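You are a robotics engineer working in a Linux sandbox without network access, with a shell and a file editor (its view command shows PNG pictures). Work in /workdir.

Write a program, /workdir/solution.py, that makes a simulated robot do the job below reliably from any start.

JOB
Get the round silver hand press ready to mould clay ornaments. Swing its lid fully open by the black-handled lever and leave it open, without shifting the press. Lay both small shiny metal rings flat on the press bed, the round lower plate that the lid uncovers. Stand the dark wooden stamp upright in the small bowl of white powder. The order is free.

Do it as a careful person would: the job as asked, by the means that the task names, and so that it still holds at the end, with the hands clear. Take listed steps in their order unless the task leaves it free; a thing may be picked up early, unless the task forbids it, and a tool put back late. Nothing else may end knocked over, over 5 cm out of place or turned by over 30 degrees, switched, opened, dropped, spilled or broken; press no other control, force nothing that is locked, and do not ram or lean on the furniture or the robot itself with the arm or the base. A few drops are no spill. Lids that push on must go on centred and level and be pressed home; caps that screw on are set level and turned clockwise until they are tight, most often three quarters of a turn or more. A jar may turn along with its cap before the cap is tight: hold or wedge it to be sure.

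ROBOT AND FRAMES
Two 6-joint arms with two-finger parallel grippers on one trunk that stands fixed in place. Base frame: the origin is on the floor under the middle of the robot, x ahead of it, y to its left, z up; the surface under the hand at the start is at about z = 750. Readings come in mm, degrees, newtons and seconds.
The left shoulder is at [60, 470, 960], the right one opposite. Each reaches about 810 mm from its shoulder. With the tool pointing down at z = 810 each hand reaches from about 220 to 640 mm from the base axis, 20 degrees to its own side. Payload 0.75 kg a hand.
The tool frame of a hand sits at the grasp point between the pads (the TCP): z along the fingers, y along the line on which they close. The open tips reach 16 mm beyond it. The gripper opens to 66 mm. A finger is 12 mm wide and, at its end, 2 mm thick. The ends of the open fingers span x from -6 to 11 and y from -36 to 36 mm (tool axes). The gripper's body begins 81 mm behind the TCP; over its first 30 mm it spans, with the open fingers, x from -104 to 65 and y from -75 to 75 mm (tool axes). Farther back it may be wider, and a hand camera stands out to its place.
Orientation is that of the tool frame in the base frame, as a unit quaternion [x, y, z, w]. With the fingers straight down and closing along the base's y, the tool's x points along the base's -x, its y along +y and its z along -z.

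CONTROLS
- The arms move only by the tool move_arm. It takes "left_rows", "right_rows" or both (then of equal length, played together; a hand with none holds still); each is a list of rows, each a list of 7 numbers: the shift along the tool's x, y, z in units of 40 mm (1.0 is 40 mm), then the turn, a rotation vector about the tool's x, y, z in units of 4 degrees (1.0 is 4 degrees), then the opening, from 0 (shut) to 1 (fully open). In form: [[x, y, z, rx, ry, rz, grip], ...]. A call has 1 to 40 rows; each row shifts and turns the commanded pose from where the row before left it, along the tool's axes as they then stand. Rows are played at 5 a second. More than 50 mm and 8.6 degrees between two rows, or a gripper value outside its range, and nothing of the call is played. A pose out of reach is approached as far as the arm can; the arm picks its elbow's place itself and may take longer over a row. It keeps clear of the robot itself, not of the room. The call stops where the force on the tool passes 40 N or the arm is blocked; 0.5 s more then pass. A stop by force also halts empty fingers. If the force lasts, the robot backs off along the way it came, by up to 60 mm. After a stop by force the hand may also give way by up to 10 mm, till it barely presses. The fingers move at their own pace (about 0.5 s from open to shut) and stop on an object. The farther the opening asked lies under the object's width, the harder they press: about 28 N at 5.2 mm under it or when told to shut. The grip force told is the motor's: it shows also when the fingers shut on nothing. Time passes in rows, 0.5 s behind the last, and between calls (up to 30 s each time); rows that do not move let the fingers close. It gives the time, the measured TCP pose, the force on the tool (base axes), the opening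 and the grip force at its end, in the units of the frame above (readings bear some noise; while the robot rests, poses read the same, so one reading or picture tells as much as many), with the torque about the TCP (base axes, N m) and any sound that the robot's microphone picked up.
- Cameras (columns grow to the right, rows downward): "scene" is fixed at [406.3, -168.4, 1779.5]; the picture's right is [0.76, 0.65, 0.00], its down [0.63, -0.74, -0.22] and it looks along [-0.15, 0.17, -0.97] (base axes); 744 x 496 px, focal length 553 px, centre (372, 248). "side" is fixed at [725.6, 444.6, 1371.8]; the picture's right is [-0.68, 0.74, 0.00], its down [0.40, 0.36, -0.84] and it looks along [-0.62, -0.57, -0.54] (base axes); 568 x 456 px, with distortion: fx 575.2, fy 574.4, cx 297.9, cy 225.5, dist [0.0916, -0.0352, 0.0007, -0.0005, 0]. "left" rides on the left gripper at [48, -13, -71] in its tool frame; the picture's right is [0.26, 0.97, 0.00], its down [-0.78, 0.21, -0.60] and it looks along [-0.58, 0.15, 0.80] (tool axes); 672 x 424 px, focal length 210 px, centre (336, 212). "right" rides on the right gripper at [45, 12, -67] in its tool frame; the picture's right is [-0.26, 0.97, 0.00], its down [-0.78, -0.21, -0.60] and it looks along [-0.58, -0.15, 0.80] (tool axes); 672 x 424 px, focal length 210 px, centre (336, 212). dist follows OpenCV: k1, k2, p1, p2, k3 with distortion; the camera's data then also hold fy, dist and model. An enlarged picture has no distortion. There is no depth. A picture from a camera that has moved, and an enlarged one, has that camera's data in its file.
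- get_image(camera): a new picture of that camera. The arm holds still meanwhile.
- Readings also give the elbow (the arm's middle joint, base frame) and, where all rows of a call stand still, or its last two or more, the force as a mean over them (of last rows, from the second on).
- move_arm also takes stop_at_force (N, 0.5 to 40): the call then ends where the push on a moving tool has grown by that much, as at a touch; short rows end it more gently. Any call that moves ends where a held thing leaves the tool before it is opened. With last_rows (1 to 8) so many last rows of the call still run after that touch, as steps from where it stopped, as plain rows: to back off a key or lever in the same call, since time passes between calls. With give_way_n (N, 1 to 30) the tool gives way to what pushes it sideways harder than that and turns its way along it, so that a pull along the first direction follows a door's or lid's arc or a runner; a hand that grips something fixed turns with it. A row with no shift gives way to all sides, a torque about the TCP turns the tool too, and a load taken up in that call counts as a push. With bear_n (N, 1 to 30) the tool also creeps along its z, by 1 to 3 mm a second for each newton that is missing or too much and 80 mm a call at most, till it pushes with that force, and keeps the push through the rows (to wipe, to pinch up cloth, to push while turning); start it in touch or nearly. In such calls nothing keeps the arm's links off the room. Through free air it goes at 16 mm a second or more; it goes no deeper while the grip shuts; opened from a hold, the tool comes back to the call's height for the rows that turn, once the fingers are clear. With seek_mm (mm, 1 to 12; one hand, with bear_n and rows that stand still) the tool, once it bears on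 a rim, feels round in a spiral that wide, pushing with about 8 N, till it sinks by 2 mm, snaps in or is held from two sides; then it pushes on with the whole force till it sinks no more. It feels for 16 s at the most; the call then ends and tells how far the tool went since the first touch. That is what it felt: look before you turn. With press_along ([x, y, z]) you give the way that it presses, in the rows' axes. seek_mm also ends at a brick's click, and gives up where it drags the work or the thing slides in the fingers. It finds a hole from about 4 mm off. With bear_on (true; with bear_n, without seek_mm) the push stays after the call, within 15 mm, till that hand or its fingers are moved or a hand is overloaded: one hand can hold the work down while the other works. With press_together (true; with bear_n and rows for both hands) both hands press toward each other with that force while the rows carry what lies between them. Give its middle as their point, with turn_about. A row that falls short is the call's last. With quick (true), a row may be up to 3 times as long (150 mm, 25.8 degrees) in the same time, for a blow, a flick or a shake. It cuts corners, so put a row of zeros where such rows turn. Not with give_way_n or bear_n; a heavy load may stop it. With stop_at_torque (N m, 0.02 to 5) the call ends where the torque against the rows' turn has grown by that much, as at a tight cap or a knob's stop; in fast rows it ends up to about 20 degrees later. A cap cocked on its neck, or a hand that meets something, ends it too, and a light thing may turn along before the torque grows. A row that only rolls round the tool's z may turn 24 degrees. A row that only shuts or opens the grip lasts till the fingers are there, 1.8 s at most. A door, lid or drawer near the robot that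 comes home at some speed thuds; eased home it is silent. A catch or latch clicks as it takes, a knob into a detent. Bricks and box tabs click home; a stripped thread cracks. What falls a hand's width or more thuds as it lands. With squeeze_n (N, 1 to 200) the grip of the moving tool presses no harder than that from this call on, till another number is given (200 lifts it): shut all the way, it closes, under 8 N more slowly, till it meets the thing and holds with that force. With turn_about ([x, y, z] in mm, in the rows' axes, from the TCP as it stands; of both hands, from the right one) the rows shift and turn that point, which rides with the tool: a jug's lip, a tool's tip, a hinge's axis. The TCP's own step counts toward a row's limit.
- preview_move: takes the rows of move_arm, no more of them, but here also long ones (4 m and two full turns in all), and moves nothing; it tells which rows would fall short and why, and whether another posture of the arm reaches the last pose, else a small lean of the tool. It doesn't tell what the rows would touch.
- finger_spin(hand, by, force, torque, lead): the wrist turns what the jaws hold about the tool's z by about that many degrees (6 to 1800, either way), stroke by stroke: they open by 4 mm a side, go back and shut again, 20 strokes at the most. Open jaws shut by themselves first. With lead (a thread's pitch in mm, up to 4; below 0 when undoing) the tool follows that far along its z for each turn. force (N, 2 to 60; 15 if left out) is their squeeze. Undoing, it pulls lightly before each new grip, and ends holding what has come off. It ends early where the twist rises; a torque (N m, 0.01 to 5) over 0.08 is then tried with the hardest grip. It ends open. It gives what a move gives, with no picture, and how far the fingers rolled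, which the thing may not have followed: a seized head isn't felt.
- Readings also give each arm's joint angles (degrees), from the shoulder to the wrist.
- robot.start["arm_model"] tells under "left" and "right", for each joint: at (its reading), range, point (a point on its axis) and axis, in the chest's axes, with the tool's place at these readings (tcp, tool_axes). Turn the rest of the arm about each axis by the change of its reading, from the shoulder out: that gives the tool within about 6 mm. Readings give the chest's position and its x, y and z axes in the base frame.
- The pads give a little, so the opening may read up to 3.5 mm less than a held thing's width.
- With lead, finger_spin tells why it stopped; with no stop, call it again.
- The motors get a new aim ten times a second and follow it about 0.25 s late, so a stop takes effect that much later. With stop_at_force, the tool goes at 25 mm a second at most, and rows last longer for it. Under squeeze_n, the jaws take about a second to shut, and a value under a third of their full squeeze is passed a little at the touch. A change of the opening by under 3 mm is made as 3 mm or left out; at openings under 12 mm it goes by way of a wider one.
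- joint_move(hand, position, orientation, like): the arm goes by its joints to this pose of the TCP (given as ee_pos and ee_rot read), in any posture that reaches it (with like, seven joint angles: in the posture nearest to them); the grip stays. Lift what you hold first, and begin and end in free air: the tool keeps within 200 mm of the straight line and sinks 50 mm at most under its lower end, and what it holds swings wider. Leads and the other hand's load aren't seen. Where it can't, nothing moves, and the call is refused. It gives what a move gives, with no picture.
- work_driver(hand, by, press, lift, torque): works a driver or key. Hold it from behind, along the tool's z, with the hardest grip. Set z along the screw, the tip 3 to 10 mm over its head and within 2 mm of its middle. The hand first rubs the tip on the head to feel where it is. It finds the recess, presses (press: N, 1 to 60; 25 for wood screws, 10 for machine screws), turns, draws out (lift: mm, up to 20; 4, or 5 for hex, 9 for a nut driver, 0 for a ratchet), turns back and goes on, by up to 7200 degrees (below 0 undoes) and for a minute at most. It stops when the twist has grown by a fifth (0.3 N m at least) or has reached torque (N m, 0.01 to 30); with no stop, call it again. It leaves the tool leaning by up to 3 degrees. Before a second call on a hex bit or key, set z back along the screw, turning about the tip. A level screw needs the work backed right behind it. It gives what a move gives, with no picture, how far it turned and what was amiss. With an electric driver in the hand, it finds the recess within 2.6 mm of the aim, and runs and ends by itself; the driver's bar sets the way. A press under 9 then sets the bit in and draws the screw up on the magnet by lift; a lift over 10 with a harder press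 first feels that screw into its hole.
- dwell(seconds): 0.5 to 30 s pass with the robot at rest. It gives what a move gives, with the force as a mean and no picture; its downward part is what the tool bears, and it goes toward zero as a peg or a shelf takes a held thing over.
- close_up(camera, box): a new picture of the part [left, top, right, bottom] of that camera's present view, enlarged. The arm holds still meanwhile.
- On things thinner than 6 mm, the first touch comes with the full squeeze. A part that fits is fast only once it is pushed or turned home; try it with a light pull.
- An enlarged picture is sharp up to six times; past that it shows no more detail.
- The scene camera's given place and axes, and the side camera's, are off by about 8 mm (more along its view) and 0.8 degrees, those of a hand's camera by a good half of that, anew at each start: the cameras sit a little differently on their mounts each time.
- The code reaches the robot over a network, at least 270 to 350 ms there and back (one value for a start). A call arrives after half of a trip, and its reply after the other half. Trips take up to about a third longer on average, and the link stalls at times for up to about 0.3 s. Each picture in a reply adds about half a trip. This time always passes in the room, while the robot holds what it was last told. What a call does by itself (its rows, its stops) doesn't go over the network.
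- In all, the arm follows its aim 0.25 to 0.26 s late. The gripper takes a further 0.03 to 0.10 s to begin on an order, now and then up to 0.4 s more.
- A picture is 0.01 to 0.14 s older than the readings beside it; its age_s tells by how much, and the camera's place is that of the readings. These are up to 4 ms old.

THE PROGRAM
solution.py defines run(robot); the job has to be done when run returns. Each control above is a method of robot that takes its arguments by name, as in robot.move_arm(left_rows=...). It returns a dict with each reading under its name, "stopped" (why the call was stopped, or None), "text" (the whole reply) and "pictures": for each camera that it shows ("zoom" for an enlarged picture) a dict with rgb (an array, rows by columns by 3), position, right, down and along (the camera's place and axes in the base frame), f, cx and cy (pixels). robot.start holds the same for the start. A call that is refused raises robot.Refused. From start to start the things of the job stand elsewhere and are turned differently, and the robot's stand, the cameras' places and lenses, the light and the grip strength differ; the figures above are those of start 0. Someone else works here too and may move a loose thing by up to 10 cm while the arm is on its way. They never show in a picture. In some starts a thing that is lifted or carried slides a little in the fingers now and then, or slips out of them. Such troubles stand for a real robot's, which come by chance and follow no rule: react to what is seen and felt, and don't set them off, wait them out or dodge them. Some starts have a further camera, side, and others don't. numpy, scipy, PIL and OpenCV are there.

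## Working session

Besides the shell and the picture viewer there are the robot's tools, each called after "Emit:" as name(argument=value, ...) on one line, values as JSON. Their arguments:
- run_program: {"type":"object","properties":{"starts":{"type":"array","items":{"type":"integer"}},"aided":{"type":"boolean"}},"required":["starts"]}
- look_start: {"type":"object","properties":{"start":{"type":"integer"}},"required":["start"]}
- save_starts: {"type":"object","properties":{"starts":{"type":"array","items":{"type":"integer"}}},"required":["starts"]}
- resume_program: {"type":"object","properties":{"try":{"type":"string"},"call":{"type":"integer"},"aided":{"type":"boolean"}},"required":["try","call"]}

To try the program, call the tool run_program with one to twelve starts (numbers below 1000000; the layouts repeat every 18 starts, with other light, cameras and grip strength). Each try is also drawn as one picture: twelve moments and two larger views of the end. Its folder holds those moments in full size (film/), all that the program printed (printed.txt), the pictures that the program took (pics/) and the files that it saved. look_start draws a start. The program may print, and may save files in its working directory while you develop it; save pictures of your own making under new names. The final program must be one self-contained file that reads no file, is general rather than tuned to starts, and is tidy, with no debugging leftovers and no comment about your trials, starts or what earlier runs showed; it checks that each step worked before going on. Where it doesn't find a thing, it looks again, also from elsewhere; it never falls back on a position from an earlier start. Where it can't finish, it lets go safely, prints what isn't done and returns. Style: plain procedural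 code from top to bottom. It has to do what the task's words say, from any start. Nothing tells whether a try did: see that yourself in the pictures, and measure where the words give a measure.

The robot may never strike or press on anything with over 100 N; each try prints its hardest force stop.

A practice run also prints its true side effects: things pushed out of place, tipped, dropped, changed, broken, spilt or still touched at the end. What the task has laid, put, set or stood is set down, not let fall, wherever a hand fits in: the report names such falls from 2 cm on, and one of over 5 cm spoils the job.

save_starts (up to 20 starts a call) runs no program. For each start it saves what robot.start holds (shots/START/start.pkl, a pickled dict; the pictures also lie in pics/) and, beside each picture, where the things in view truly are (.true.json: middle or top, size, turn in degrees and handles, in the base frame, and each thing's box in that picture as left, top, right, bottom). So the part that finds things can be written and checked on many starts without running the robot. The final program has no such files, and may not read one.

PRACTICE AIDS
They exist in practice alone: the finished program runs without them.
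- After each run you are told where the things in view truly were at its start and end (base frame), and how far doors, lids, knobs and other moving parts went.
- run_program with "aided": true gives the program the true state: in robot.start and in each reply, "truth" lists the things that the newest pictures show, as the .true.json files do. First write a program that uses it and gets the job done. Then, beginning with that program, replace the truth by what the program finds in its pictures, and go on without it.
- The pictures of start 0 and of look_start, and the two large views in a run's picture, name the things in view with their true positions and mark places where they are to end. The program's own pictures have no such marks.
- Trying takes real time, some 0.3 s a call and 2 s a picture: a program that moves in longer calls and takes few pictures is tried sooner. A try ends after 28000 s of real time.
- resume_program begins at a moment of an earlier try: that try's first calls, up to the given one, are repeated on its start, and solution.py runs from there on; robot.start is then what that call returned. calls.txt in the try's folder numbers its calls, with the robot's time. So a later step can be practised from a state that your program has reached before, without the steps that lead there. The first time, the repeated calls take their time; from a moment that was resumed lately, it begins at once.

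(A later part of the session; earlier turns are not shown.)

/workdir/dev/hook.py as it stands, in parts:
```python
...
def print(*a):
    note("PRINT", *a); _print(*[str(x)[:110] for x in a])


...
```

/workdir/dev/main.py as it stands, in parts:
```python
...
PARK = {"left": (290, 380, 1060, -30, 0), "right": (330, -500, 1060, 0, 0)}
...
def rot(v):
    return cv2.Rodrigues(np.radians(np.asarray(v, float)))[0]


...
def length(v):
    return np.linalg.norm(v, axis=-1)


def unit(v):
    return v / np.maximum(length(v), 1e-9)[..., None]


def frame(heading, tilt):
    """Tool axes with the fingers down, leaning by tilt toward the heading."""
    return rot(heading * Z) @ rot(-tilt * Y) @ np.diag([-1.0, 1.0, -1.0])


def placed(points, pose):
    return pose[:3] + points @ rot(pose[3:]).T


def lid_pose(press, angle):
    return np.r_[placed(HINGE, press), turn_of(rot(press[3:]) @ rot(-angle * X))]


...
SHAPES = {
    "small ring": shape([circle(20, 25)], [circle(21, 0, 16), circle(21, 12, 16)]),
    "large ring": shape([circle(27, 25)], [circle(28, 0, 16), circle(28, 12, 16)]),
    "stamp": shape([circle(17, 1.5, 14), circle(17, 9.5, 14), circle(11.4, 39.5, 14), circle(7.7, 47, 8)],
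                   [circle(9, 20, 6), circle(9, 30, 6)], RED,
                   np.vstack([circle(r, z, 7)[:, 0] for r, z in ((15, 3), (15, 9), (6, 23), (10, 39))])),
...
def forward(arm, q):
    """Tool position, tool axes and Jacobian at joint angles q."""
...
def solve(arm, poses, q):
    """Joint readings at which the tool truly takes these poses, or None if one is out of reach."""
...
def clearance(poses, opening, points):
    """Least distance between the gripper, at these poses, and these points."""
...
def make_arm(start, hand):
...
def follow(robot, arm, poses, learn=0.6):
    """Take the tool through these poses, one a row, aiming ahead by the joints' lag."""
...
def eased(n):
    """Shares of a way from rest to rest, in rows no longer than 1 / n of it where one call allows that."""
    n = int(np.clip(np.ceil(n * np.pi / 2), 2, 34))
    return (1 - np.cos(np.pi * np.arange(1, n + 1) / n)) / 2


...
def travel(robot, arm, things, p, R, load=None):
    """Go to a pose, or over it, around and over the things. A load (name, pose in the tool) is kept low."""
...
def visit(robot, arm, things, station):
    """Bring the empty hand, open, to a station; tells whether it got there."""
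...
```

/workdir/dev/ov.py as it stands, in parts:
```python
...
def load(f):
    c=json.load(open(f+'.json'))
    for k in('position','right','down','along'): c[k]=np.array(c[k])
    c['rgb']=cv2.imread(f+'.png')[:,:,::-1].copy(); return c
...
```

```bash
cd /workdir/dev && cat ../runs/008_start3/notes.txt | head -40; cat exp8.py | head -70; cat ../runs/009_start3/printed.txt | head -20; sed -n 1,12p ../runs/009_start3/calls.txt | cut -c1-200; python - <<'E'
import pickle,numpy as np
S=pickle.load(open('/workdir/shots/0/start.pkl','rb'))
print(S['arm_model']['left'])
E
```

```text
right 75 [ 608.4 -226.   875. ] [37.2 74.6] down [4.2 1.4 6.1] [0.2 0.8] up [ 3.3  1.4 -7.9] 9 [-2.2 -0.3]
right 60 [ 657.2 -204.3  851.5] [48.4 60.5] down [-10.   -3.9   4.8] [ 0.3 -0. ] up [-2.5 -0.3 -9.4] 10 [-2.9  0.4]
right 50 [ 683.9 -192.4  833.1] [55.4 50.8] down [7.  3.8 4.9] [0.4 0.1] up [-2.3 -0.1 -9.6] 10 [-2.6 -0.4]
right 42 [ 701.5 -184.6  817.1] [62.1 41.6] down [1.  1.6 5.4] [0.  0.7] up [-2.  -1.  -8.5] 9 [-3.3  1.1]
right 35 [ 714.2 -178.9  802.6] [67.  34.8] down [8.1 2.7 4.7] [-0.1  1.3] up [ 5.4  2.2 -7.6] 10 [-3.2  0.9]

def note(*a): pass

def preview(robot, arm, p, R, opening):
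    p0, R0, _ = forward(arm, arm["aim"])
    row = [*(R0.T @ (p - p0) / 40), *(turn_of(R0.T @ R) / 4), opening / 66]
    return robot.preview_move(**{arm["hand"] + "_rows": [[float(x) for x in row]]})


def run(robot):
    np.set_printoptions(precision=1, suppress=True, linewidth=200)
    left, right = arms = [make_arm(robot.start, hand) for hand in ("left", "right")]
    out = open("notes.txt", "w")
    visit(robot, left, PARK["left"])
    visit(robot, right, (300, -100, 900, 45, 10))
    first = abs(robot.start["left_ee_pos"][0] - 283.6) < 0.2
    if first:
        r = preview(robot, right, np.array([300., -100, 800]), frame(45, 10), 66); print({k: v for k, v in r.items()}, file=out)
        r = preview(robot, right, np.array([230., -100, 765]), frame(0, 20), 66); print({k: v for k, v in r.items()}, file=out)
        r = preview(robot, right, np.array([480., 125, 785]), frame(55, 38), 66); print({k: v for k, v in r.items()}, file=out)
        ok = preview(robot, right, np.array([300., -100, 800]), frame(45, 10), 66)["text"]
        for heading, tilt, opening, z in ((0, 0, 66, 765), (0, 20, 66, 765), (0, 35, 66, 765), (45, 0, 66, 765), (45, 20, 66, 765), (90, 0, 66, 765), (90, 0, 40, 765),
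                                       (90, 20, 66, 765), (135, 20, 66, 765), (0, -15, 66, 765), (0, 0, 66, 790), (0, 0, 66, 810), (90, 0, 66, 810), (90, 0, 66, 840)):
            a, b = 150., 330.
            for _ in range(7):
                m = (a + b) / 2
                t = preview(robot, right, np.array([m, -100, z]), frame(heading, tilt), opening)["text"]
                if t == ok: b = m
                else: a, why = m, t
            print(heading, tilt, opening, z, "min x", b, why[:300], file=out)
    visit(robot, right, (450, -250, 950, 24, 20))
    for arm, j1 in ((right, 24),):
        if arm is left:
            visit(robot, right, PARK["right"])
        for e in (75, 60, 50, 42, 35):
            q = np.array([j1, 100 - e - (75 - e) * 0.25 + 12, e, 0, 40, 0.])
            p, R, _ = forward(arm, q)
            try:
                move(robot, arm, p + 40 * Z, R)
                move(robot, arm, p, R, CREEP)
                f0 = robot.dwell(seconds=0.5)[arm["hand"] + "_ft_force"]; q0 = arm["q"]; l0 = arm["aim"] - arm["q"]
                move(robot, arm, p + 30 * Z, R, CREEP)
                f1 = robot.dwell(seconds=0.5)[arm["hand"] + "_ft_force"]
                print(arm["hand"], e, p, q0[1:3], "down", np.array(f0), l0[1:3], "up", np.array(f1), round(length(f1)), (arm["aim"] - arm["q"])[1:3], file=out)
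            except Trouble as t:
                print(arm["hand"], e, p, t, file=out)
    out.close()
lid: stopped in row 5 (left hand): the force on the tool passed its limit at 40 N (the readings are from after
lid: stopped in row 5 (left hand): the force on the tool passed its limit at 40 N (the readings are from after
lid: there is no room for the hand at the handle
lid: there is no room for the hand at the handle
lid: there is no room for the hand at the handle
lid: there is no room for the hand at the handle
lid: there is no room for the hand at the handle
lid: there is no room for the hand at the handle
lid: there is no room for the hand at the handle
lid: there is no room for the hand at the handle
lid: there is no room for the hand at the handle
1 0.2 s preview_move
2 3.1 s move_arm
3 3.4 s preview_move
4 6.2 s move_arm
5 6.6 s get_image
6 7.0 s preview_move
7 11.9 s move_arm
8 12.3 s get_image
9 12.7 s preview_move
10 15.1 s move_arm
11 15.5 s get_image
12 16.0 s preview_move
{'at': [61.16, 28.84, 0.0, 34.98, -0.05, 116.94, 60.98], 'range': [[-175.0, 175.0], [-104.0, 70.0], [0.0, 0.0], [2.0, 178.0], [-175.0, 175.0], [-105.0, 126.0], [-175.0, 175.0]], 'point': [[60.0, 470.0, -48.0], [60.0, 470.0, 0.0], [60.0, 470.0, 0.0], [155.0, 297.6, 234.1], [241.5, 140.3, 322.3], [284.8, 61.7, 366.5], [284.2, 63.0, 261.7]], 'axis': [[0.0, 0.0, -1.0], [0.876, 0.4824, 0.0], [0.0, 0.0, 0.0], [0.876, 0.4824, 0.0], [-0.4329, 0.7861, -0.4412], [0.8758, 0.4827, 0.0008], [0.0058, -0.012, 0.9999]], 'slides': [False, False, False, False, False, False, False], 'tcp': [283.7, 64.1, 166.7], 'tool_axes': [[-1.0, 0.002, 0.005], [0.0021, 0.9999, 0.012], [-0.005, 0.012, -0.9999]]}
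```

```bash
cd /workdir && cat > dev/fric3.py <<'E'
import sys,pickle; sys.path.insert(0,'dev')
from main import *
np.set_printoptions(precision=2,suppress=True,linewidth=200)
log,fr=pickle.load(open('runs/006_start0/log.pkl','rb'))
print(fr[3])
E
python dev/fric3.py; grep -n "FR\b\|fr.append\|FRIC" runs/006_start0/solution.py | head
```

```text
('right', array([ 56.57,  -5.68, 132.83, -36.1 ,  46.19,  90.86]), array([ 24.52,   7.64, 106.12,  11.01,  62.88, -75.4 ]), array([ 24.37,   8.33, 105.56,  10.52,  63.18, -75.19]), 21, 45, [-12.1, -4.4, -2.7], 14.1)
47:        fr.append((h,q0,a['q'],a['cmd'],len(qs),step,r[h+'_ft_force'],r['time']))
```

```bash
cd /workdir && cat > dev/exp10.py <<'E'

def note(*a): pass
import pickle
DATA = []
_take = take_readings
def take_readings(arm, reply):
    _take(arm, reply)
    h = arm["hand"]
    DATA.append((h, arm["q"].copy(), arm.get("way", np.zeros(6)).copy(), np.array(reply[h + "_ft_force"]), np.array(reply[h + "_ft_torque"]), reply.get("stopped"), forward(arm, arm["q"])[2]))

def run(robot):
    left, right = arms = [make_arm(robot.start, hand) for hand in ("left", "right")]
    rng = np.random.default_rng(1)
    visit(robot, right, {}, PARK["right"])
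    for arm, j1 in ((left, 45), (right, 35)):
        q0 = np.array([j1, 32, 78, -50 if arm is left else 30, 35, 20.])
        p, R, _ = forward(arm, q0)
        try:
            travel(robot, arm, {}, p, R)
            for k in range(9):
                s = rng.choice([-1, 1], 6) if k % 2 == 0 else -s
                q1 = q0 + 2.5 * s
                poses = [forward(arm, arm["q"] + t * (q1 - arm["q"]))[:2] for t in eased(3)]
                follow(robot, arm, poses)
        except Trouble as t:
            print(str(t)[:100])
        if arm is left:
            visit(robot, left, {}, PARK["left"])
    pickle.dump(DATA, open("fric.pkl", "wb"))
E
cat dev/main.py dev/exp10.py > solution.py
```

```text
(no output)
```

Emit:
run_program(starts=[0,3,5,17,21,35,40,53,77,88], aided=true)

```text
start 0: the program ran to its end; ended at 58 s after 44 calls; force stops 0; side effects: none; picture: runs/010_start0/film.png
truly, at the start (base frame, mm): press lid middle [410.0, 28.0, 786.0], turned to -0.0 degrees (shut 0.0, open 105.0); small ring form middle [256.0, 101.0, 762.0], turned -167.0 degrees; press bed top [410.0, 40.0, 771.0], turned 0.0 degrees; middle ring form middle [254.0, -59.0, 762.0], turned -120.0 degrees; flower clay stamp middle [233.0, -192.0, 773.0], turned 11.0 degrees; chalk bowl top [317.0, -297.0, 754.0], turned 106.0 degrees; hand press middle [410.0, 12.0, 771.0], turned 0.0 degrees; chalk powder bowl middle [317.0, -297.0, 768.0], turned 106.0 degrees
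truly, at the end (base frame, mm): press lid middle [410.0, 28.0, 786.0], turned to -0.0 degrees (shut 0.0, open 105.0); small ring form middle [256.0, 101.0, 762.0], turned -167.0 degrees; press bed top [410.0, 40.0, 771.0], turned 0.0 degrees; middle ring form middle [254.0, -59.0, 762.0], turned -120.0 degrees; flower clay stamp middle [233.0, -192.0, 773.0], turned 11.0 degrees; chalk bowl top [317.0, -297.0, 754.0], turned 106.0 degrees; hand press middle [410.0, 12.0, 771.0], turned 0.0 degrees; newspaper sheet middle [625.0, -195.0, 750.0], its own corners [[482.0, -42.0, 750.0], [499.0, -362.0, 751.0], [768.0, -348.0, 750.0], [751.0, -28.0, 751.0]], 100% lying open; small clay slab middle [680.0, 156.0, 774.0]; wide steel plate middle [671.0, 176.0, 759.0], turned -90.0 degrees; large clay slab middle [682.0, 174.0, 761.0]; chalk powder bowl middle [317.0, -297.0, 768.0], turned 106.0 degrees; small stock lump middle [889.0, -221.0, 770.0]; wheel head middle [630.0, -475.0, 815.0], turned to 0.0 degrees (shut 0.0, open 360.0); small steel bowl middle [618.0, 448.0, 768.0], turned -90.0 degrees
truly, parts that move: press lid turns from 0 (shut) to 105 (open) degrees: -0 at the start, -0 to -0 on the way, -0 at the end; wheel head turns from 0 (shut) to 360 (open) degrees: 0 at the start, 0 to 0 on the way, 0 at the end; right table drawer slides from 0 (shut) to 320 (open) mm: 0 at the start, 0 to 0 on the way, 0 at the end; left table drawer slides from 0 (shut) to 320 (open) mm: 0 at the start, 0 to 0 on the way, 0 at the end

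start 3: the program ran to its end; ended at 57 s after 44 calls; force stops 0; side effects: none; picture: runs/010_start3/film.png
truly, at the start (base frame, mm): press lid middle [460.0, -22.0, 786.0], turned to -0.0 degrees (shut 0.0, open 105.0); small ring form middle [305.0, 2.0, 762.0], turned -110.0 degrees; press bed top [460.0, -10.0, 771.0], turned 0.0 degrees; middle ring form middle [318.0, -125.0, 762.0], turned -6.0 degrees; flower clay stamp middle [289.0, -231.0, 773.0], turned 66.0 degrees; chalk bowl top [395.0, -379.0, 754.0], turned 74.0 degrees; chalk powder bowl middle [395.0, -379.0, 768.0], turned 74.0 degrees; hand press middle [460.0, -38.0, 771.0], turned 0.0 degrees
truly, at the end (base frame, mm): press lid middle [460.0, -22.0, 786.0], turned to -0.0 degrees (shut 0.0, open 105.0); small ring form middle [305.0, 2.0, 762.0], turned -110.0 degrees; press bed top [460.0, -10.0, 771.0], turned 0.0 degrees; middle ring form middle [318.0, -125.0, 762.0], turned -6.0 degrees; flower clay stamp middle [289.0, -231.0, 773.0], turned 66.0 degrees; chalk bowl top [395.0, -379.0, 754.0], turned 74.0 degrees; hand press middle [460.0, -38.0, 771.0], turned 0.0 degrees; string lights lead middle [428.0, 635.0, 1170.0]; newspaper sheet middle [675.0, -245.0, 750.0], its own corners [[532.0, -92.0, 750.0], [548.0, -412.0, 751.0], [818.0, -398.0, 750.0], [801.0, -78.0, 751.0]], 100% lying open; small clay slab middle [730.0, 106.0, 774.0]; wide steel plate middle [721.0, 125.0, 759.0], turned -90.0 degrees; large clay slab middle [732.0, 124.0, 761.0]; chalk powder bowl middle [395.0, -379.0, 768.0], turned 74.0 degrees; left table drawer middle [470.0, 190.0, 646.0], slid to 0.0 (shut 0.0, open 320.0)
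truly, parts that move: press lid turns from 0 (shut) to 105 (open) degrees: -0 at the start, -0 to -0 on the way, -0 at the end; wheel head turns from 0 (shut) to 360 (open) degrees: 0 at the start, 0 to 0 on the way, 0 at the end; right table drawer slides from 0 (shut) to 320 (open) mm: 0 at the start, 0 to 0 on the way, 0 at the end; left table drawer slides from 0 (shut) to 320 (open) mm: 0 at the start, 0 to 0 on the way, 0 at the end

start 5: the program ran to its end; ended at 59 s after 44 calls; force stops 0; side effects: none; picture: runs/010_start5/film.png
truly, at the start (base frame, mm): press lid middle [410.0, -22.0, 786.0], turned to -0.0 degrees (shut 0.0, open 105.0); small ring form middle [236.0, 92.0, 762.0], turned -172.0 degrees; press bed top [410.0, -10.0, 771.0], turned 0.0 degrees; middle ring form middle [262.0, -83.0, 762.0], turned -156.0 degrees; flower clay stamp middle [265.0, -317.0, 773.0], turned -154.0 degrees; chalk bowl top [385.0, -392.0, 754.0], turned -88.0 degrees; string lights lead middle [378.0, 635.0, 1170.0]; socket switch middle [300.0, 633.0, 1022.0], turned to 8.0 degrees (shut -8.0, open 8.0); chalk powder bowl middle [385.0, -392.0, 768.0], turned -88.0 degrees; small steel bowl middle [618.0, 398.0, 768.0], turned -90.0 degrees; tall vase middle [759.0, 538.0, 963.0], turned -90.0 degrees; hand press middle [410.0, -38.0, 771.0], turned 0.0 degrees
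truly, at the end (base frame, mm): press lid middle [410.0, -22.0, 786.0], turned to -0.0 degrees (shut 0.0, open 105.0); small ring form middle [236.0, 92.0, 762.0], turned -172.0 degrees; press bed top [410.0, -10.0, 771.0], turned 0.0 degrees; middle ring form middle [262.0, -83.0, 762.0], turned -156.0 degrees; flower clay stamp middle [265.0, -317.0, 773.0], turned -154.0 degrees; chalk bowl top [385.0, -392.0, 754.0], turned -88.0 degrees; hand press middle [410.0, -38.0, 771.0], turned 0.0 degrees; socket switch middle [300.0, 633.0, 1022.0], turned to 8.0 degrees (shut -8.0, open 8.0); small clay slab middle [680.0, 106.0, 774.0]; string lights lead middle [378.0, 635.0, 1170.0]; newspaper sheet middle [625.0, -245.0, 750.0], its own corners [[482.0, -92.0, 750.0], [498.0, -412.0, 751.0], [768.0, -398.0, 750.0], [751.0, -78.0, 751.0]], 100% lying open; wide steel plate middle [671.0, 125.0, 759.0], turned -90.0 degrees; large clay slab middle [682.0, 124.0, 761.0]; chalk powder bowl middle [385.0, -392.0, 768.0], turned -88.0 degrees; small steel bowl middle [618.0, 398.0, 768.0], turned -90.0 degrees
truly, parts that move: press lid turns from 0 (shut) to 105 (open) degrees: -0 at the start, -0 to -0 on the way, -0 at the end; socket switch turns from -8 (shut) to 8 (open) degrees: 8 at the start, 8 to 8 on the way, 8 at the end; wheel head turns from 0 (shut) to 360 (open) degrees: 0 at the start, 0 to 0 on the way, 0 at the end

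start 17: the program ran to its end; ended at 58 s after 44 calls; force stops 0; side effects: none; picture: runs/010_start17/film.png
truly, at the start (base frame, mm): press lid middle [460.0, -22.0, 786.0], turned to -0.0 degrees (shut 0.0, open 105.0); small ring form middle [320.0, 89.0, 762.0], turned 0.0 degrees; press bed top [460.0, -10.0, 771.0], turned 0.0 degrees; middle ring form middle [327.0, -260.0, 762.0], turned -129.0 degrees; flower clay stamp middle [351.0, -386.0, 773.0], turned 154.0 degrees; chalk bowl top [441.0, -247.0, 754.0], turned -90.0 degrees; chalk powder bowl middle [441.0, -247.0, 768.0], turned -90.0 degrees; hand press middle [460.0, -38.0, 771.0], turned 0.0 degrees
truly, at the end (base frame, mm): press lid middle [460.0, -22.0, 786.0], turned to -0.0 degrees (shut 0.0, open 105.0); small ring form middle [320.0, 89.0, 762.0], turned 0.0 degrees; press bed top [460.0, -10.0, 771.0], turned 0.0 degrees; middle ring form middle [327.0, -260.0, 762.0], turned -129.0 degrees; flower clay stamp middle [351.0, -386.0, 773.0], turned 154.0 degrees; chalk bowl top [441.0, -247.0, 754.0], turned -90.0 degrees; hand press middle [460.0, -38.0, 771.0], turned 0.0 degrees; string lights plug middle [350.0, 635.0, 1110.0], turned 0.0 degrees; socket switch middle [350.0, 633.0, 1022.0], turned to 8.0 degrees (shut -8.0, open 8.0); chalk powder bowl middle [441.0, -247.0, 768.0], turned -90.0 degrees; string lights lead middle [428.0, 635.0, 1170.0]; newspaper sheet middle [675.0, -245.0, 750.0], its own corners [[532.0, -92.0, 750.0], [549.0, -412.0, 751.0], [818.0, -398.0, 750.0], [801.0, -78.0, 751.0]], 100% lying open; small clay slab middle [730.0, 106.0, 774.0]; wide steel plate middle [721.0, 126.0, 759.0], turned -90.0 degrees; large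 clay slab middle [732.0, 124.0, 761.0]; left table drawer middle [470.0, 190.0, 646.0], slid to 0.0 (shut 0.0, open 320.0)
truly, parts that move: press lid turns from 0 (shut) to 105 (open) degrees: -0 at the start, -0 to -0 on the way, -0 at the end; wheel head turns from 0 (shut) to 360 (open) degrees: 0 at the start, 0 to 0 on the way, 0 at the end; right table drawer slides from 0 (shut) to 320 (open) mm: 0 at the start, 0 to 0 on the way, 0 at the end; left table drawer slides from 0 (shut) to 320 (open) mm: 0 at the start, 0 to 0 on the way, 0 at the end; socket switch turns from -8 (shut) to 8 (open) degrees: 8 at the start, 8 to 8 on the way, 8 at the end

start 21: the program ran to its end; ended at 58 s after 44 calls; force stops 0; side effects: none; picture: runs/010_start21/film.png
truly, at the start (base frame, mm): press lid middle [460.0, -22.0, 786.0], turned to -0.0 degrees (shut 0.0, open 105.0); small ring form middle [305.0, 2.0, 762.0], turned -110.0 degrees; press bed top [460.0, -10.0, 771.0], turned 0.0 degrees; middle ring form middle [318.0, -125.0, 762.0], turned -6.0 degrees; flower clay stamp middle [289.0, -231.0, 773.0], turned 66.0 degrees; chalk bowl top [395.0, -379.0, 754.0], turned 74.0 degrees; hand press middle [460.0, -38.0, 771.0], turned 0.0 degrees; chalk powder bowl middle [395.0, -379.0, 768.0], turned 74.0 degrees
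truly, at the end (base frame, mm): press lid middle [460.0, -22.0, 786.0], turned to -0.0 degrees (shut 0.0, open 105.0); small ring form middle [305.0, 2.0, 762.0], turned -110.0 degrees; press bed top [460.0, -10.0, 771.0], turned 0.0 degrees; middle ring form middle [318.0, -125.0, 762.0], turned -6.0 degrees; flower clay stamp middle [289.0, -231.0, 773.0], turned 66.0 degrees; chalk bowl top [395.0, -379.0, 754.0], turned 74.0 degrees; hand press middle [460.0, -38.0, 771.0], turned 0.0 degrees; string lights plug middle [350.0, 635.0, 1110.0], turned 0.0 degrees; socket switch middle [350.0, 633.0, 1022.0], turned to 8.0 degrees (shut -8.0, open 8.0); string lights lead middle [428.0, 635.0, 1170.0]; newspaper sheet middle [675.0, -245.0, 750.0], its own corners [[532.0, -92.0, 750.0], [549.0, -412.0, 751.0], [818.0, -398.0, 750.0], [801.0, -78.0, 751.0]], 100% lying open; small clay slab middle [730.0, 106.0, 774.0]; wide steel plate middle [721.0, 126.0, 759.0], turned -90.0 degrees; large clay slab middle [732.0, 124.0, 761.0]; left table drawer middle [470.0, 190.0, 646.0], slid to 0.0 (shut 0.0, open 320.0); chalk powder bowl middle [395.0, -379.0, 768.0], turned 74.0 degrees
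truly, parts that move: press lid turns from 0 (shut) to 105 (open) degrees: -0 at the start, -0 to -0 on the way, -0 at the end; wheel head turns from 0 (shut) to 360 (open) degrees: 0 at the start, 0 to 0 on the way, 0 at the end; right table drawer slides from 0 (shut) to 320 (open) mm: 0 at the start, 0 to 0 on the way, 0 at the end; left table drawer slides from 0 (shut) to 320 (open) mm: 0 at the start, 0 to 0 on the way, 0 at the end; socket switch turns from -8 (shut) to 8 (open) degrees: 8 at the start, 8 to 8 on the way, 8 at the end

start 35: the program ran to its end; ended at 59 s after 44 calls; force stops 0; side effects: none; picture: runs/010_start35/film.png
truly, at the start (base frame, mm): press lid middle [460.0, -22.0, 786.0], turned to -0.0 degrees (shut 0.0, open 105.0); small ring form middle [320.0, 89.0, 762.0], turned 0.0 degrees; press bed top [460.0, -10.0, 771.0], turned 0.0 degrees; middle ring form middle [327.0, -260.0, 762.0], turned -130.0 degrees; flower clay stamp middle [351.0, -386.0, 773.0], turned 154.0 degrees; chalk bowl top [441.0, -247.0, 754.0], turned -90.0 degrees; hand press middle [460.0, -38.0, 771.0], turned 0.0 degrees; chalk powder bowl middle [441.0, -247.0, 768.0], turned -90.0 degrees
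truly, at the end (base frame, mm): press lid middle [460.0, -22.0, 786.0], turned to -0.0 degrees (shut 0.0, open 105.0); small ring form middle [320.0, 89.0, 762.0], turned 0.0 degrees; press bed top [460.0, -10.0, 771.0], turned 0.0 degrees; middle ring form middle [327.0, -260.0, 762.0], turned -130.0 degrees; flower clay stamp middle [351.0, -386.0, 773.0], turned 154.0 degrees; chalk bowl top [441.0, -247.0, 754.0], turned -90.0 degrees; hand press middle [460.0, -38.0, 771.0], turned 0.0 degrees; chalk powder bowl middle [441.0, -247.0, 768.0], turned -90.0 degrees; string lights lead middle [428.0, 635.0, 1170.0]; small clay slab middle [730.0, 106.0, 774.0]; newspaper sheet middle [675.0, -245.0, 750.0], its own corners [[532.0, -92.0, 750.0], [548.0, -412.0, 751.0], [818.0, -398.0, 750.0], [801.0, -78.0, 751.0]], 100% lying open; wide steel plate middle [721.0, 125.0, 759.0], turned -90.0 degrees; large clay slab middle [732.0, 124.0, 761.0]; left table drawer middle [470.0, 190.0, 646.0], slid to 0.0 (shut 0.0, open 320.0)
truly, parts that move: press lid turns from 0 (shut) to 105 (open) degrees: -0 at the start, -0 to -0 on the way, -0 at the end; wheel head turns from 0 (shut) to 360 (open) degrees: 0 at the start, 0 to 0 on the way, 0 at the end; right table drawer slides from 0 (shut) to 320 (open) mm: 0 at the start, 0 to 0 on the way, 0 at the end; left table drawer slides from 0 (shut) to 320 (open) mm: 0 at the start, 0 to 0 on the way, 0 at the end

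start 40: the program ran to its end; ended at 56 s after 44 calls; force stops 0; side effects: none; picture: runs/010_start40/film.png
truly, at the start (base frame, mm): press lid middle [410.0, 28.0, 786.0], turned to -0.0 degrees (shut 0.0, open 105.0); small ring form middle [264.0, 23.0, 762.0], turned 49.0 degrees; press bed top [410.0, 40.0, 771.0], turned 0.0 degrees; middle ring form middle [254.0, -95.0, 762.0], turned -19.0 degrees; flower clay stamp middle [406.0, -209.0, 773.0], turned 111.0 degrees; chalk bowl top [381.0, -382.0, 754.0], turned 163.0 degrees; string lights lead middle [378.0, 685.0, 1170.0]; string lights plug middle [300.0, 685.0, 1110.0], turned 0.0 degrees; socket switch middle [300.0, 683.0, 1022.0], turned to 8.0 degrees (shut -8.0, open 8.0); yellow flower bunch middle [759.0, 571.0, 1105.0], turned -90.0 degrees; chalk powder bowl middle [381.0, -382.0, 768.0], turned 163.0 degrees; small steel bowl middle [618.0, 448.0, 768.0], turned -90.0 degrees; tall vase middle [759.0, 588.0, 963.0], turned -90.0 degrees
truly, at the end (base frame, mm): press lid middle [410.0, 28.0, 786.0], turned to -0.0 degrees (shut 0.0, open 105.0); small ring form middle [264.0, 23.0, 762.0], turned 49.0 degrees; press bed top [410.0, 40.0, 771.0], turned 0.0 degrees; middle ring form middle [254.0, -95.0, 762.0], turned -19.0 degrees; flower clay stamp middle [406.0, -209.0, 773.0], turned 111.0 degrees; chalk bowl top [381.0, -382.0, 754.0], turned 163.0 degrees; hand press middle [410.0, 12.0, 771.0], turned 0.0 degrees; newspaper sheet middle [625.0, -195.0, 750.0], its own corners [[482.0, -42.0, 750.0], [499.0, -362.0, 751.0], [768.0, -348.0, 750.0], [751.0, -28.0, 751.0]], 100% lying open; string lights plug middle [300.0, 685.0, 1110.0], turned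 0.0 degrees; socket switch middle [300.0, 683.0, 1022.0], turned to 8.0 degrees (shut -8.0, open 8.0); small clay slab middle [680.0, 156.0, 774.0]; string lights lead middle [378.0, 685.0, 1170.0]; wide steel plate middle [671.0, 175.0, 759.0], turned -90.0 degrees; large clay slab middle [682.0, 174.0, 761.0]; chalk powder bowl middle [381.0, -382.0, 768.0], turned 163.0 degrees; small stock lump middle [889.0, -221.0, 770.0]
truly, parts that move: press lid turns from 0 (shut) to 105 (open) degrees: -0 at the start, -0 to -0 on the way, -0 at the end; socket switch turns from -8 (shut) to 8 (open) degrees: 8 at the start, 8 to 8 on the way, 8 at the end; wheel head turns from 0 (shut) to 360 (open) degrees: 0 at the start, 0 to 0 on the way, 0 at the end

start 53: the program ran to its end; ended at 61 s after 44 calls; force stops 0; side effects: none; picture: runs/010_start53/film.png
truly, at the start (base frame, mm): press lid middle [460.0, -22.0, 786.0], turned to -0.0 degrees (shut 0.0, open 105.0); small ring form middle [320.0, 89.0, 762.0], turned 0.0 degrees; press bed top [460.0, -10.0, 771.0], turned 0.0 degrees; middle ring form middle [327.0, -260.0, 762.0], turned -129.0 degrees; flower clay stamp middle [351.0, -386.0, 773.0], turned 154.0 degrees; chalk bowl top [441.0, -247.0, 754.0], turned -90.0 degrees; chalk powder bowl middle [441.0, -247.0, 768.0], turned -90.0 degrees; hand press middle [460.0, -38.0, 771.0], turned 0.0 degrees
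truly, at the end (base frame, mm): press lid middle [460.0, -22.0, 786.0], turned to -0.0 degrees (shut 0.0, open 105.0); small ring form middle [320.0, 89.0, 762.0], turned 0.0 degrees; press bed top [460.0, -10.0, 771.0], turned 0.0 degrees; middle ring form middle [327.0, -260.0, 762.0], turned -129.0 degrees; flower clay stamp middle [351.0, -386.0, 773.0], turned 154.0 degrees; chalk bowl top [441.0, -247.0, 754.0], turned -90.0 degrees; hand press middle [460.0, -38.0, 771.0], turned 0.0 degrees; chalk powder bowl middle [441.0, -247.0, 768.0], turned -90.0 degrees; newspaper sheet middle [675.0, -245.0, 750.0], its own corners [[532.0, -92.0, 750.0], [549.0, -412.0, 751.0], [818.0, -398.0, 750.0], [801.0, -78.0, 751.0]], 100% lying open; small clay slab middle [730.0, 106.0, 774.0]; wide steel plate middle [721.0, 126.0, 759.0], turned -90.0 degrees; large clay slab middle [732.0, 124.0, 761.0]; left table drawer middle [470.0, 190.0, 646.0], slid to 0.0 (shut 0.0, open 320.0)
truly, parts that move: press lid turns from 0 (shut) to 105 (open) degrees: -0 at the start, -0 to -0 on the way, -0 at the end; wheel head turns from 0 (shut) to 360 (open) degrees: 0 at the start, 0 to 0 on the way, 0 at the end; right table drawer slides from 0 (shut) to 320 (open) mm: 0 at the start, 0 to 0 on the way, 0 at the end; left table drawer slides from 0 (shut) to 320 (open) mm: 0 at the start, 0 to 0 on the way, 0 at the end

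start 77: the program ran to its end; ended at 60 s after 44 calls; force stops 0; side effects: none; picture: runs/010_start77/film.png
truly, at the start (base frame, mm): press lid middle [410.0, -22.0, 786.0], turned to -0.0 degrees (shut 0.0, open 105.0); small ring form middle [236.0, 92.0, 762.0], turned -172.0 degrees; press bed top [410.0, -10.0, 771.0], turned 0.0 degrees; middle ring form middle [262.0, -83.0, 762.0], turned -156.0 degrees; flower clay stamp middle [265.0, -317.0, 773.0], turned -154.0 degrees; chalk bowl top [385.0, -392.0, 754.0], turned -88.0 degrees; string lights lead middle [378.0, 635.0, 1170.0]; string lights plug middle [300.0, 635.0, 1110.0], turned 0.0 degrees; socket switch middle [300.0, 633.0, 1022.0], turned to 8.0 degrees (shut -8.0, open 8.0); hand press middle [410.0, -38.0, 771.0], turned 0.0 degrees; chalk powder bowl middle [385.0, -392.0, 768.0], turned -88.0 degrees; small steel bowl middle [618.0, 398.0, 768.0], turned -90.0 degrees; tall vase middle [759.0, 538.0, 963.0], turned -90.0 degrees
truly, at the end (base frame, mm): press lid middle [410.0, -22.0, 786.0], turned to -0.0 degrees (shut 0.0, open 105.0); small ring form middle [236.0, 92.0, 762.0], turned -172.0 degrees; press bed top [410.0, -10.0, 771.0], turned 0.0 degrees; middle ring form middle [262.0, -83.0, 762.0], turned -156.0 degrees; flower clay stamp middle [265.0, -317.0, 773.0], turned -154.0 degrees; chalk bowl top [385.0, -392.0, 754.0], turned -88.0 degrees; hand press middle [410.0, -38.0, 771.0], turned 0.0 degrees; string lights plug middle [300.0, 635.0, 1110.0], turned 0.0 degrees; socket switch middle [300.0, 633.0, 1022.0], turned to 8.0 degrees (shut -8.0, open 8.0); small clay slab middle [680.0, 106.0, 774.0]; string lights lead middle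 [378.0, 635.0, 1170.0]; newspaper sheet middle [625.0, -245.0, 750.0], its own corners [[482.0, -92.0, 750.0], [498.0, -412.0, 751.0], [768.0, -398.0, 750.0], [751.0, -78.0, 751.0]], 100% lying open; wide steel plate middle [671.0, 125.0, 759.0], turned -90.0 degrees; large clay slab middle [682.0, 124.0, 761.0]; chalk powder bowl middle [385.0, -392.0, 768.0], turned -88.0 degrees; small steel bowl middle [618.0, 398.0, 768.0], turned -90.0 degrees
truly, parts that move: press lid turns from 0 (shut) to 105 (open) degrees: -0 at the start, -0 to -0 on the way, -0 at the end; socket switch turns from -8 (shut) to 8 (open) degrees: 8 at the start, 8 to 8 on the way, 8 at the end; wheel head turns from 0 (shut) to 360 (open) degrees: 0 at the start, 0 to 0 on the way, 0 at the end

start 88: the program ran to its end; ended at 57 s after 44 calls; force stops 0; side effects: none; picture: runs/010_start88/film.png
truly, at the start (base frame, mm): press lid middle [410.0, -22.0, 786.0], turned to -0.0 degrees (shut 0.0, open 105.0); small ring form middle [244.0, 28.0, 762.0], turned 128.0 degrees; press bed top [410.0, -10.0, 771.0], turned 0.0 degrees; middle ring form middle [259.0, -78.0, 762.0], turned -145.0 degrees; flower clay stamp middle [296.0, -221.0, 773.0], turned -71.0 degrees; chalk bowl top [394.0, -391.0, 754.0], turned 14.0 degrees; string lights lead middle [378.0, 635.0, 1170.0]; socket switch middle [300.0, 633.0, 1022.0], turned to 8.0 degrees (shut -8.0, open 8.0); chalk powder bowl middle [394.0, -391.0, 768.0], turned 14.0 degrees; small steel bowl middle [618.0, 398.0, 768.0], turned -90.0 degrees; tall vase middle [759.0, 538.0, 963.0], turned -90.0 degrees; hand press middle [410.0, -38.0, 771.0], turned 0.0 degrees
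truly, at the end (base frame, mm): press lid middle [410.0, -22.0, 786.0], turned to -0.0 degrees (shut 0.0, open 105.0); small ring form middle [244.0, 28.0, 762.0], turned 128.0 degrees; press bed top [410.0, -10.0, 771.0], turned 0.0 degrees; middle ring form middle [259.0, -78.0, 762.0], turned -145.0 degrees; flower clay stamp middle [296.0, -221.0, 773.0], turned -71.0 degrees; chalk bowl top [394.0, -391.0, 754.0], turned 14.0 degrees; hand press middle [410.0, -38.0, 771.0], turned 0.0 degrees; socket switch middle [300.0, 633.0, 1022.0], turned to 8.0 degrees (shut -8.0, open 8.0); newspaper sheet middle [625.0, -245.0, 750.0], its own corners [[482.0, -92.0, 750.0], [498.0, -412.0, 751.0], [768.0, -398.0, 750.0], [751.0, -78.0, 751.0]], 100% lying open; small clay slab middle [680.0, 106.0, 774.0]; string lights lead middle [378.0, 635.0, 1170.0]; wide steel plate middle [671.0, 125.0, 759.0], turned -90.0 degrees; large clay slab middle [682.0, 124.0, 761.0]; chalk powder bowl middle [394.0, -391.0, 768.0], turned 14.0 degrees; small steel bowl middle [618.0, 398.0, 768.0], turned -90.0 degrees
truly, parts that move: press lid turns from 0 (shut) to 105 (open) degrees: -0 at the start, -0 to -0 on the way, -0 at the end; socket switch turns from -8 (shut) to 8 (open) degrees: 8 at the start, 8 to 8 on the way, 8 at the end; wheel head turns from 0 (shut) to 360 (open) degrees: 0 at the start, 0 to 0 on the way, 0 at the end
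```

```bash
cd /workdir && cat > dev/fric3.py <<'E'
import sys,pickle,glob; sys.path.insert(0,'dev')
from main import *
np.set_printoptions(precision=2,suppress=True,linewidth=200)
for f in sorted(glob.glob('runs/010_start*/fric.pkl')):
    D=pickle.load(open(f,'rb'))
    for h in('left','right'):
        d=[x for x in D if x[0]==h and abs(x[1][2]-78)<4 and abs(x[1][1]-32)<4][1:]
        tau=np.array([np.degrees(J[:3]).T@F/1000+J[3:].T@M for _,q,w,F,M,s,J in d]); W=np.array([x[2] for x in d])
        out=[np.linalg.lstsq(np.c_[W[:,j],np.ones(len(d))],tau[:,j],rcond=None)[0] for j in range(6)]
        print(f[9:17],h[0],len(d),'fric',np.array(out)[:,0],'bias',np.array(out)[:,1],'maxF %.0f'%max(length(x[3]) for x in d))
E
python dev/fric3.py
```

```text
start0/f l 9 fric [-0.53 -2.27 -3.12 -0.3   0.29 -0.05] bias [ 0.12  0.63 -0.04  0.06 -0.36  0.01] maxF 23
start0/f r 9 fric [-0.18 -1.56 -3.27 -0.11  0.93 -0.01] bias [-0.28  0.76 -0.24 -0.01 -0.53  0.05] maxF 22
start17/ l 9 fric [-0.65 -2.38 -3.63 -0.33  0.34  0.01] bias [-0.38  1.11  0.46  0.11  0.5  -0.02] maxF 24
start17/ r 9 fric [-0.3  -1.3  -3.94 -0.29  0.8  -0.06] bias [-0.11  0.73 -0.19 -0.02 -0.48 -0.01] maxF 23
start21/ l 9 fric [-0.01 -2.33 -2.81 -0.18  0.83 -0.04] bias [-0.15  1.05  0.19  0.12  0.25 -0.01] maxF 22
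start21/ r 9 fric [-0.15 -1.6  -3.82 -0.12  0.79 -0.  ] bias [-0.28  1.05  0.22 -0.11 -0.37 -0.02] maxF 23
start3/f l 9 fric [-0.53 -1.91 -2.19 -0.29  0.19 -0.02] bias [ 0.07  0.92  0.52  0.21 -0.18  0.  ] maxF 21
start3/f r 9 fric [-0.16 -0.95 -4.42 -0.36  1.34 -0.02] bias [-0.43  0.65  0.27 -0.06 -0.79 -0.02] maxF 25
start35/ l 9 fric [-0.29 -2.14 -3.46 -0.26  1.38 -0.  ] bias [-0.36  1.42  0.28  0.28  0.45 -0.01] maxF 23
start35/ r 9 fric [-0.33 -0.62 -3.9  -0.16  0.27 -0.03] bias [ 0.08  0.7  -0.11 -0.09  0.14  0.02] maxF 23
start40/ l 9 fric [-0.27 -2.34 -2.84 -0.26  0.25 -0.02] bias [-0.38  1.16  0.66  0.29  0.45  0.03] maxF 23
start40/ r 9 fric [ 0.03 -1.94 -3.68 -0.27  0.55 -0.02] bias [ 0.09  0.65  0.17 -0.02 -0.2   0.01] maxF 22
start5/f l 9 fric [-0.58 -1.68 -3.45 -0.28  0.01 -0.01] bias [-0.02  0.86 -0.17  0.17 -0.07  0.03] maxF 22
start5/f r 9 fric [-0.2  -1.93 -3.36 -0.14  0.52 -0.01] bias [-0.09  1.06 -0.09 -0.11 -0.14 -0.  ] maxF 23
start53/ l 9 fric [-0.88 -2.06 -4.05 -0.32  1.36  0.01] bias [-0.33  1.46  0.26  0.4   0.62  0.02] maxF 23
start53/ r 9 fric [ 0.28 -1.05 -3.95 -0.23  0.33  0.01] bias [-0.05  0.5   0.41 -0.07 -0.01 -0.01] maxF 22
start77/ l 9 fric [ 0.19 -1.89 -3.16 -0.36  0.89  0.03] bias [0.15 0.83 0.78 0.18 0.41 0.  ] maxF 23
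start77/ r 9 fric [ 0.5  -1.47 -3.66 -0.18  0.42 -0.01] bias [-0.09  0.96  0.52 -0.07 -0.11  0.02] maxF 21
start88/ l 9 fric [-0.44 -2.5  -3.6  -0.22  1.14  0.05] bias [-0.25  1.13  0.31  0.21  0.36  0.05] maxF 24
start88/ r 8 fric [ 0.37 -1.11 -3.39 -0.27  0.6  -0.06] bias [ 0.13  0.84  0.05 -0.17  0.05  0.  ] maxF 21
```

```bash
cd /workdir && cat > dev/lid4.py <<'E'
import sys,pickle,itertools; sys.path.insert(0,'/workdir/dev')
from main import *
np.set_printoptions(precision=0,suppress=True,linewidth=220)
S=pickle.load(open('/workdir/shots/0/start.pkl','rb')); left,right=arms=[make_arm(S,h) for h in('left','right')]
def reading(arm,q,w):
    J=forward(arm,q)[2]; load=abs(J[2,1])/8.6
    tau=-np.array([.35,2.0*load,3.4,.25,0,0])*w+np.array([0,.9*load,.2,0,0,0])
    wrist=forward(dict(arm,tcp=arm['point'][4]),q)[2]
    return np.linalg.solve(np.degrees(wrist[:3,:3]).T/1000,tau[:3])
def readings(arm,path,w=np.array([1,1,-1,0,0,0.])):
    w=w.copy(); passed=path[0].copy(); out=[]
    for q in path:
        m=abs(q-passed)>0.1; w[m]=np.sign(q-passed)[m]; passed[m]=q[m]
        out.append(length(reading(arm,q,w)))
    return np.array(out)
if __name__=='__main__':
    print(reading(left,np.array([66.5,46.3,74.9,-77.3,35.2,39.3]),np.array([-1,-1,1,0,0,0])), '[7.7 -22.9 -13.2] incl. lid')
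    q=np.array([56.1,52.3,63.8,1.4,26.2,1.7])
    print(reading(right,q,np.array([0,1,-1,0,0,0])),'[-14.2 -21.8 3.4]',reading(right,q,np.array([0,-1,1,0,0,0])),'[17.1 24.2 -7.7]')
    q=np.array([71.8,34.5,62.6,-8.6,77.1,53.2]);print(reading(right,q,np.array([0,1,-1,0,0,0])),'[-6.7 -24.7 -5.1]')
    for e in (80,70,65,60,55,50,45,40):
        q=np.array([56,52+(63-e)*.5,e,0,30,0.]); print(e,[round(length(reading(left,q,np.array([0,a,b,0,0,0])))) for a,b in((1,-1),(-1,1),(1,1),(-1,-1))])
E
python dev/lid4.py
```

```text
[ 12. -29.  -7.] [7.7 -22.9 -13.2] incl. lid
[-18. -27.   2.] [-14.2 -21.8 3.4] [21. 32. -7.] [17.1 24.2 -7.7]
[-10. -29.  -8.] [-6.7 -24.7 -5.1]
80 [25, 30, 15, 13]
70 [29, 35, 17, 14]
65 [32, 38, 18, 14]
60 [35, 42, 20, 15]
55 [39, 47, 22, 16]
50 [44, 53, 24, 17]
45 [50, 61, 27, 19]
40 [59, 71, 32, 21]
```

```bash
cd /workdir && cat > dev/lid5.py <<'E'
from lid4 import *
def pose(press,angle,heading,tilt,depth,radius,skew):
    lid=lid_pose(press,angle); z=frame(heading,tilt)[:,2]; y=unit(np.cross(z,rot(lid[3:])[:,1]))
    R=np.c_[np.cross(y,z),y,z]@rot(skew*Z)
    return placed(np.array([0,-radius,26.5]),lid)+depth*z,R
DISC=np.array([[x,y-95,6.] for x in range(-81,82,6) for y in range(-81,82,6) if x*x+y*y<82**2]+[[x,y,z] for x in(-7,7) for y in range(-150,20,6) for z in (20,30)])
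if __name__=='__main__':
  for px,py in ((460,-10),(410,-10),(460,40)):
    press=np.array([px,py,750,0,0,0.])
    tab=np.array([[x,y,750.] for x in range(px-200,px+50,8) for y in range(py-220,py+100,8)])
    pts=np.vstack([placed(SHAPES['press']['bulk'],press),tab,placed(DISC,lid_pose(press,0))])
    res=[]
    for o in itertools.product((-28,-35,-40,-45,-50),(52,56,60,64,68),(4,8),(216,),(0,-10,10)):
        p,R=pose(press,0,*o); path=solve(left,[(p,R)],np.array([50.,30,80,0,50,0]))
        if path is None: continue
        c=clearance([(p,R),(p-20*R[:,2],R),(p-45*R[:,2],R)],40,pts)
        res.append((min(c,(path[0,2]-50)/1.2),c,o,path[0]))
    res.sort(key=lambda r:-r[0])
    for r in res[:10]: print(px,py,'%.1f c %.1f'%r[:2],*r[2:])
    print([('%.1f'%r[1],r[2],r[3][2].round()) for r in res if r[2][1:]==(56,8,216,0)])
E
cd dev && python lid5.py
```

```text
460 -10 3.5 c 3.6 (-40, 60, 4, 216, 0) [ 61.  63.  54. -76.  19.  19.]
460 -10 2.9 c 5.3 (-45, 56, 4, 216, 0) [ 60.  62.  53. -52.  15.  -1.]
460 -10 2.6 c 2.6 (-35, 64, 4, 216, 0) [ 63.  64.  53. -87.  25.  27.]
460 -10 1.8 c 1.8 (-45, 60, 4, 216, 0) [ 60.  62.  57. -78.  13.  22.]
460 -10 1.4 c 2.7 (-45, 56, 8, 216, 0) [ 60.  63.  52. -50.  16.  -3.]
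460 -10 1.3 c 1.3 (-40, 60, 8, 216, 0) [ 61.  64.  52. -74.  19.  16.]
460 -10 1.2 c 1.2 (-35, 64, 8, 216, 0) [ 63.  65.  52. -86.  25.  25.]
460 -10 1.2 c 1.2 (-50, 56, 4, 216, 0) [ 58.  61.  55. -40.  11. -12.]
460 -10 1.1 c 1.1 (-45, 56, 4, 216, -10) [ 60.  62.  53. -52.  15.   9.]
460 -10 1.0 c 1.0 (-50, 56, 4, 216, -10) [ 58.  61.  55. -40.  11.  -2.]
[('2.7', (-45, 56, 8, 216, 0), np.float64(52.0)), ('0.0', (-50, 56, 8, 216, 0), np.float64(53.0)), ('5.5', (-40, 56, 8, 216, 0), np.float64(49.0)), ('7.7', (-35, 56, 8, 216, 0), np.float64(46.0)), ('11.0', (-28, 56, 8, 216, 0), np.float64(39.0))]
410 -10 9.6 c 9.6 (-45, 52, 4, 216, 0) [ 64.  57.  61. -54.  18.   6.]
410 -10 7.6 c 11.4 (-40, 52, 4, 216, 0) [ 65.  58.  59. -57.  24.   8.]
410 -10 7.5 c 10.0 (-35, 56, 4, 216, 0) [ 67.  59.  59. -70.  28.  18.]
410 -10 7.3 c 7.3 (-40, 56, 4, 216, 0) [ 66.  58.  62. -73.  22.  21.]
410 -10 6.9 c 6.9 (-40, 52, 4, 216, -10) [ 65.  58.  59. -57.  24.  18.]
410 -10 6.8 c 6.8 (-45, 52, 8, 216, 0) [ 64.  58.  60. -53.  19.   4.]
410 -10 6.5 c 9.6 (-40, 52, 8, 216, 0) [ 65.  59.  58. -56.  24.   6.]
410 -10 6.4 c 7.7 (-35, 56, 8, 216, 0) [ 67.  60.  58. -69.  28.  17.]
410 -10 6.3 c 6.3 (-45, 52, 4, 216, -10) [ 64.  57.  61. -54.  18.  16.]
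410 -10 5.5 c 5.5 (-40, 56, 8, 216, 0) [ 65.  59.  61. -71.  22.  20.]
[('7.7', (-35, 56, 8, 216, 0), np.float64(58.0)), ('5.5', (-40, 56, 8, 216, 0), np.float64(61.0)), ('2.7', (-45, 56, 8, 216, 0), np.float64(63.0)), ('11.0', (-28, 56, 8, 216, 0), np.float64(52.0)), ('0.0', (-50, 56, 8, 216, 0), np.float64(65.0))]
460 40 12.6 c 12.6 (-35, 52, 4, 216, 0) [ 59.  55.  66. -63.  21.  11.]
460 40 12.2 c 12.5 (-35, 52, 8, 216, 0) [ 59.  56.  65. -62.  21.   9.]
460 40 12.2 c 13.0 (-28, 56, 4, 216, 0) [ 62.  57.  65. -75.  28.  20.]
460 40 11.4 c 11.4 (-40, 52, 4, 216, 0) [ 58.  54.  68. -62.  16.  10.]
460 40 11.0 c 11.0 (-28, 56, 8, 216, 0) [ 61.  57.  63. -75.  28.  19.]
460 40 10.0 c 10.0 (-35, 56, 4, 216, 0) [ 60.  55.  69. -81.  21.  26.]
460 40 10.0 c 11.7 (-28, 52, 4, 216, -10) [ 61.  57.  62. -63.  29.  19.]
460 40 10.0 c 14.5 (-28, 52, 4, 216, 0) [ 61.  57.  62. -63.  29.   9.]
460 40 9.6 c 9.6 (-45, 52, 4, 216, 0) [ 57.  53.  69. -56.  11.   5.]
460 40 9.6 c 9.6 (-40, 52, 8, 216, 0) [ 58.  55.  67. -61.  16.   8.]
[('11.0', (-28, 56, 8, 216, 0), np.float64(63.0)), ('7.7', (-35, 56, 8, 216, 0), np.float64(67.0)), ('5.5', (-40, 56, 8, 216, 0), np.float64(69.0)), ('2.7', (-45, 56, 8, 216, 0), np.float64(71.0)), ('0.0', (-50, 56, 8, 216, 0), np.float64(71.0))]
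```

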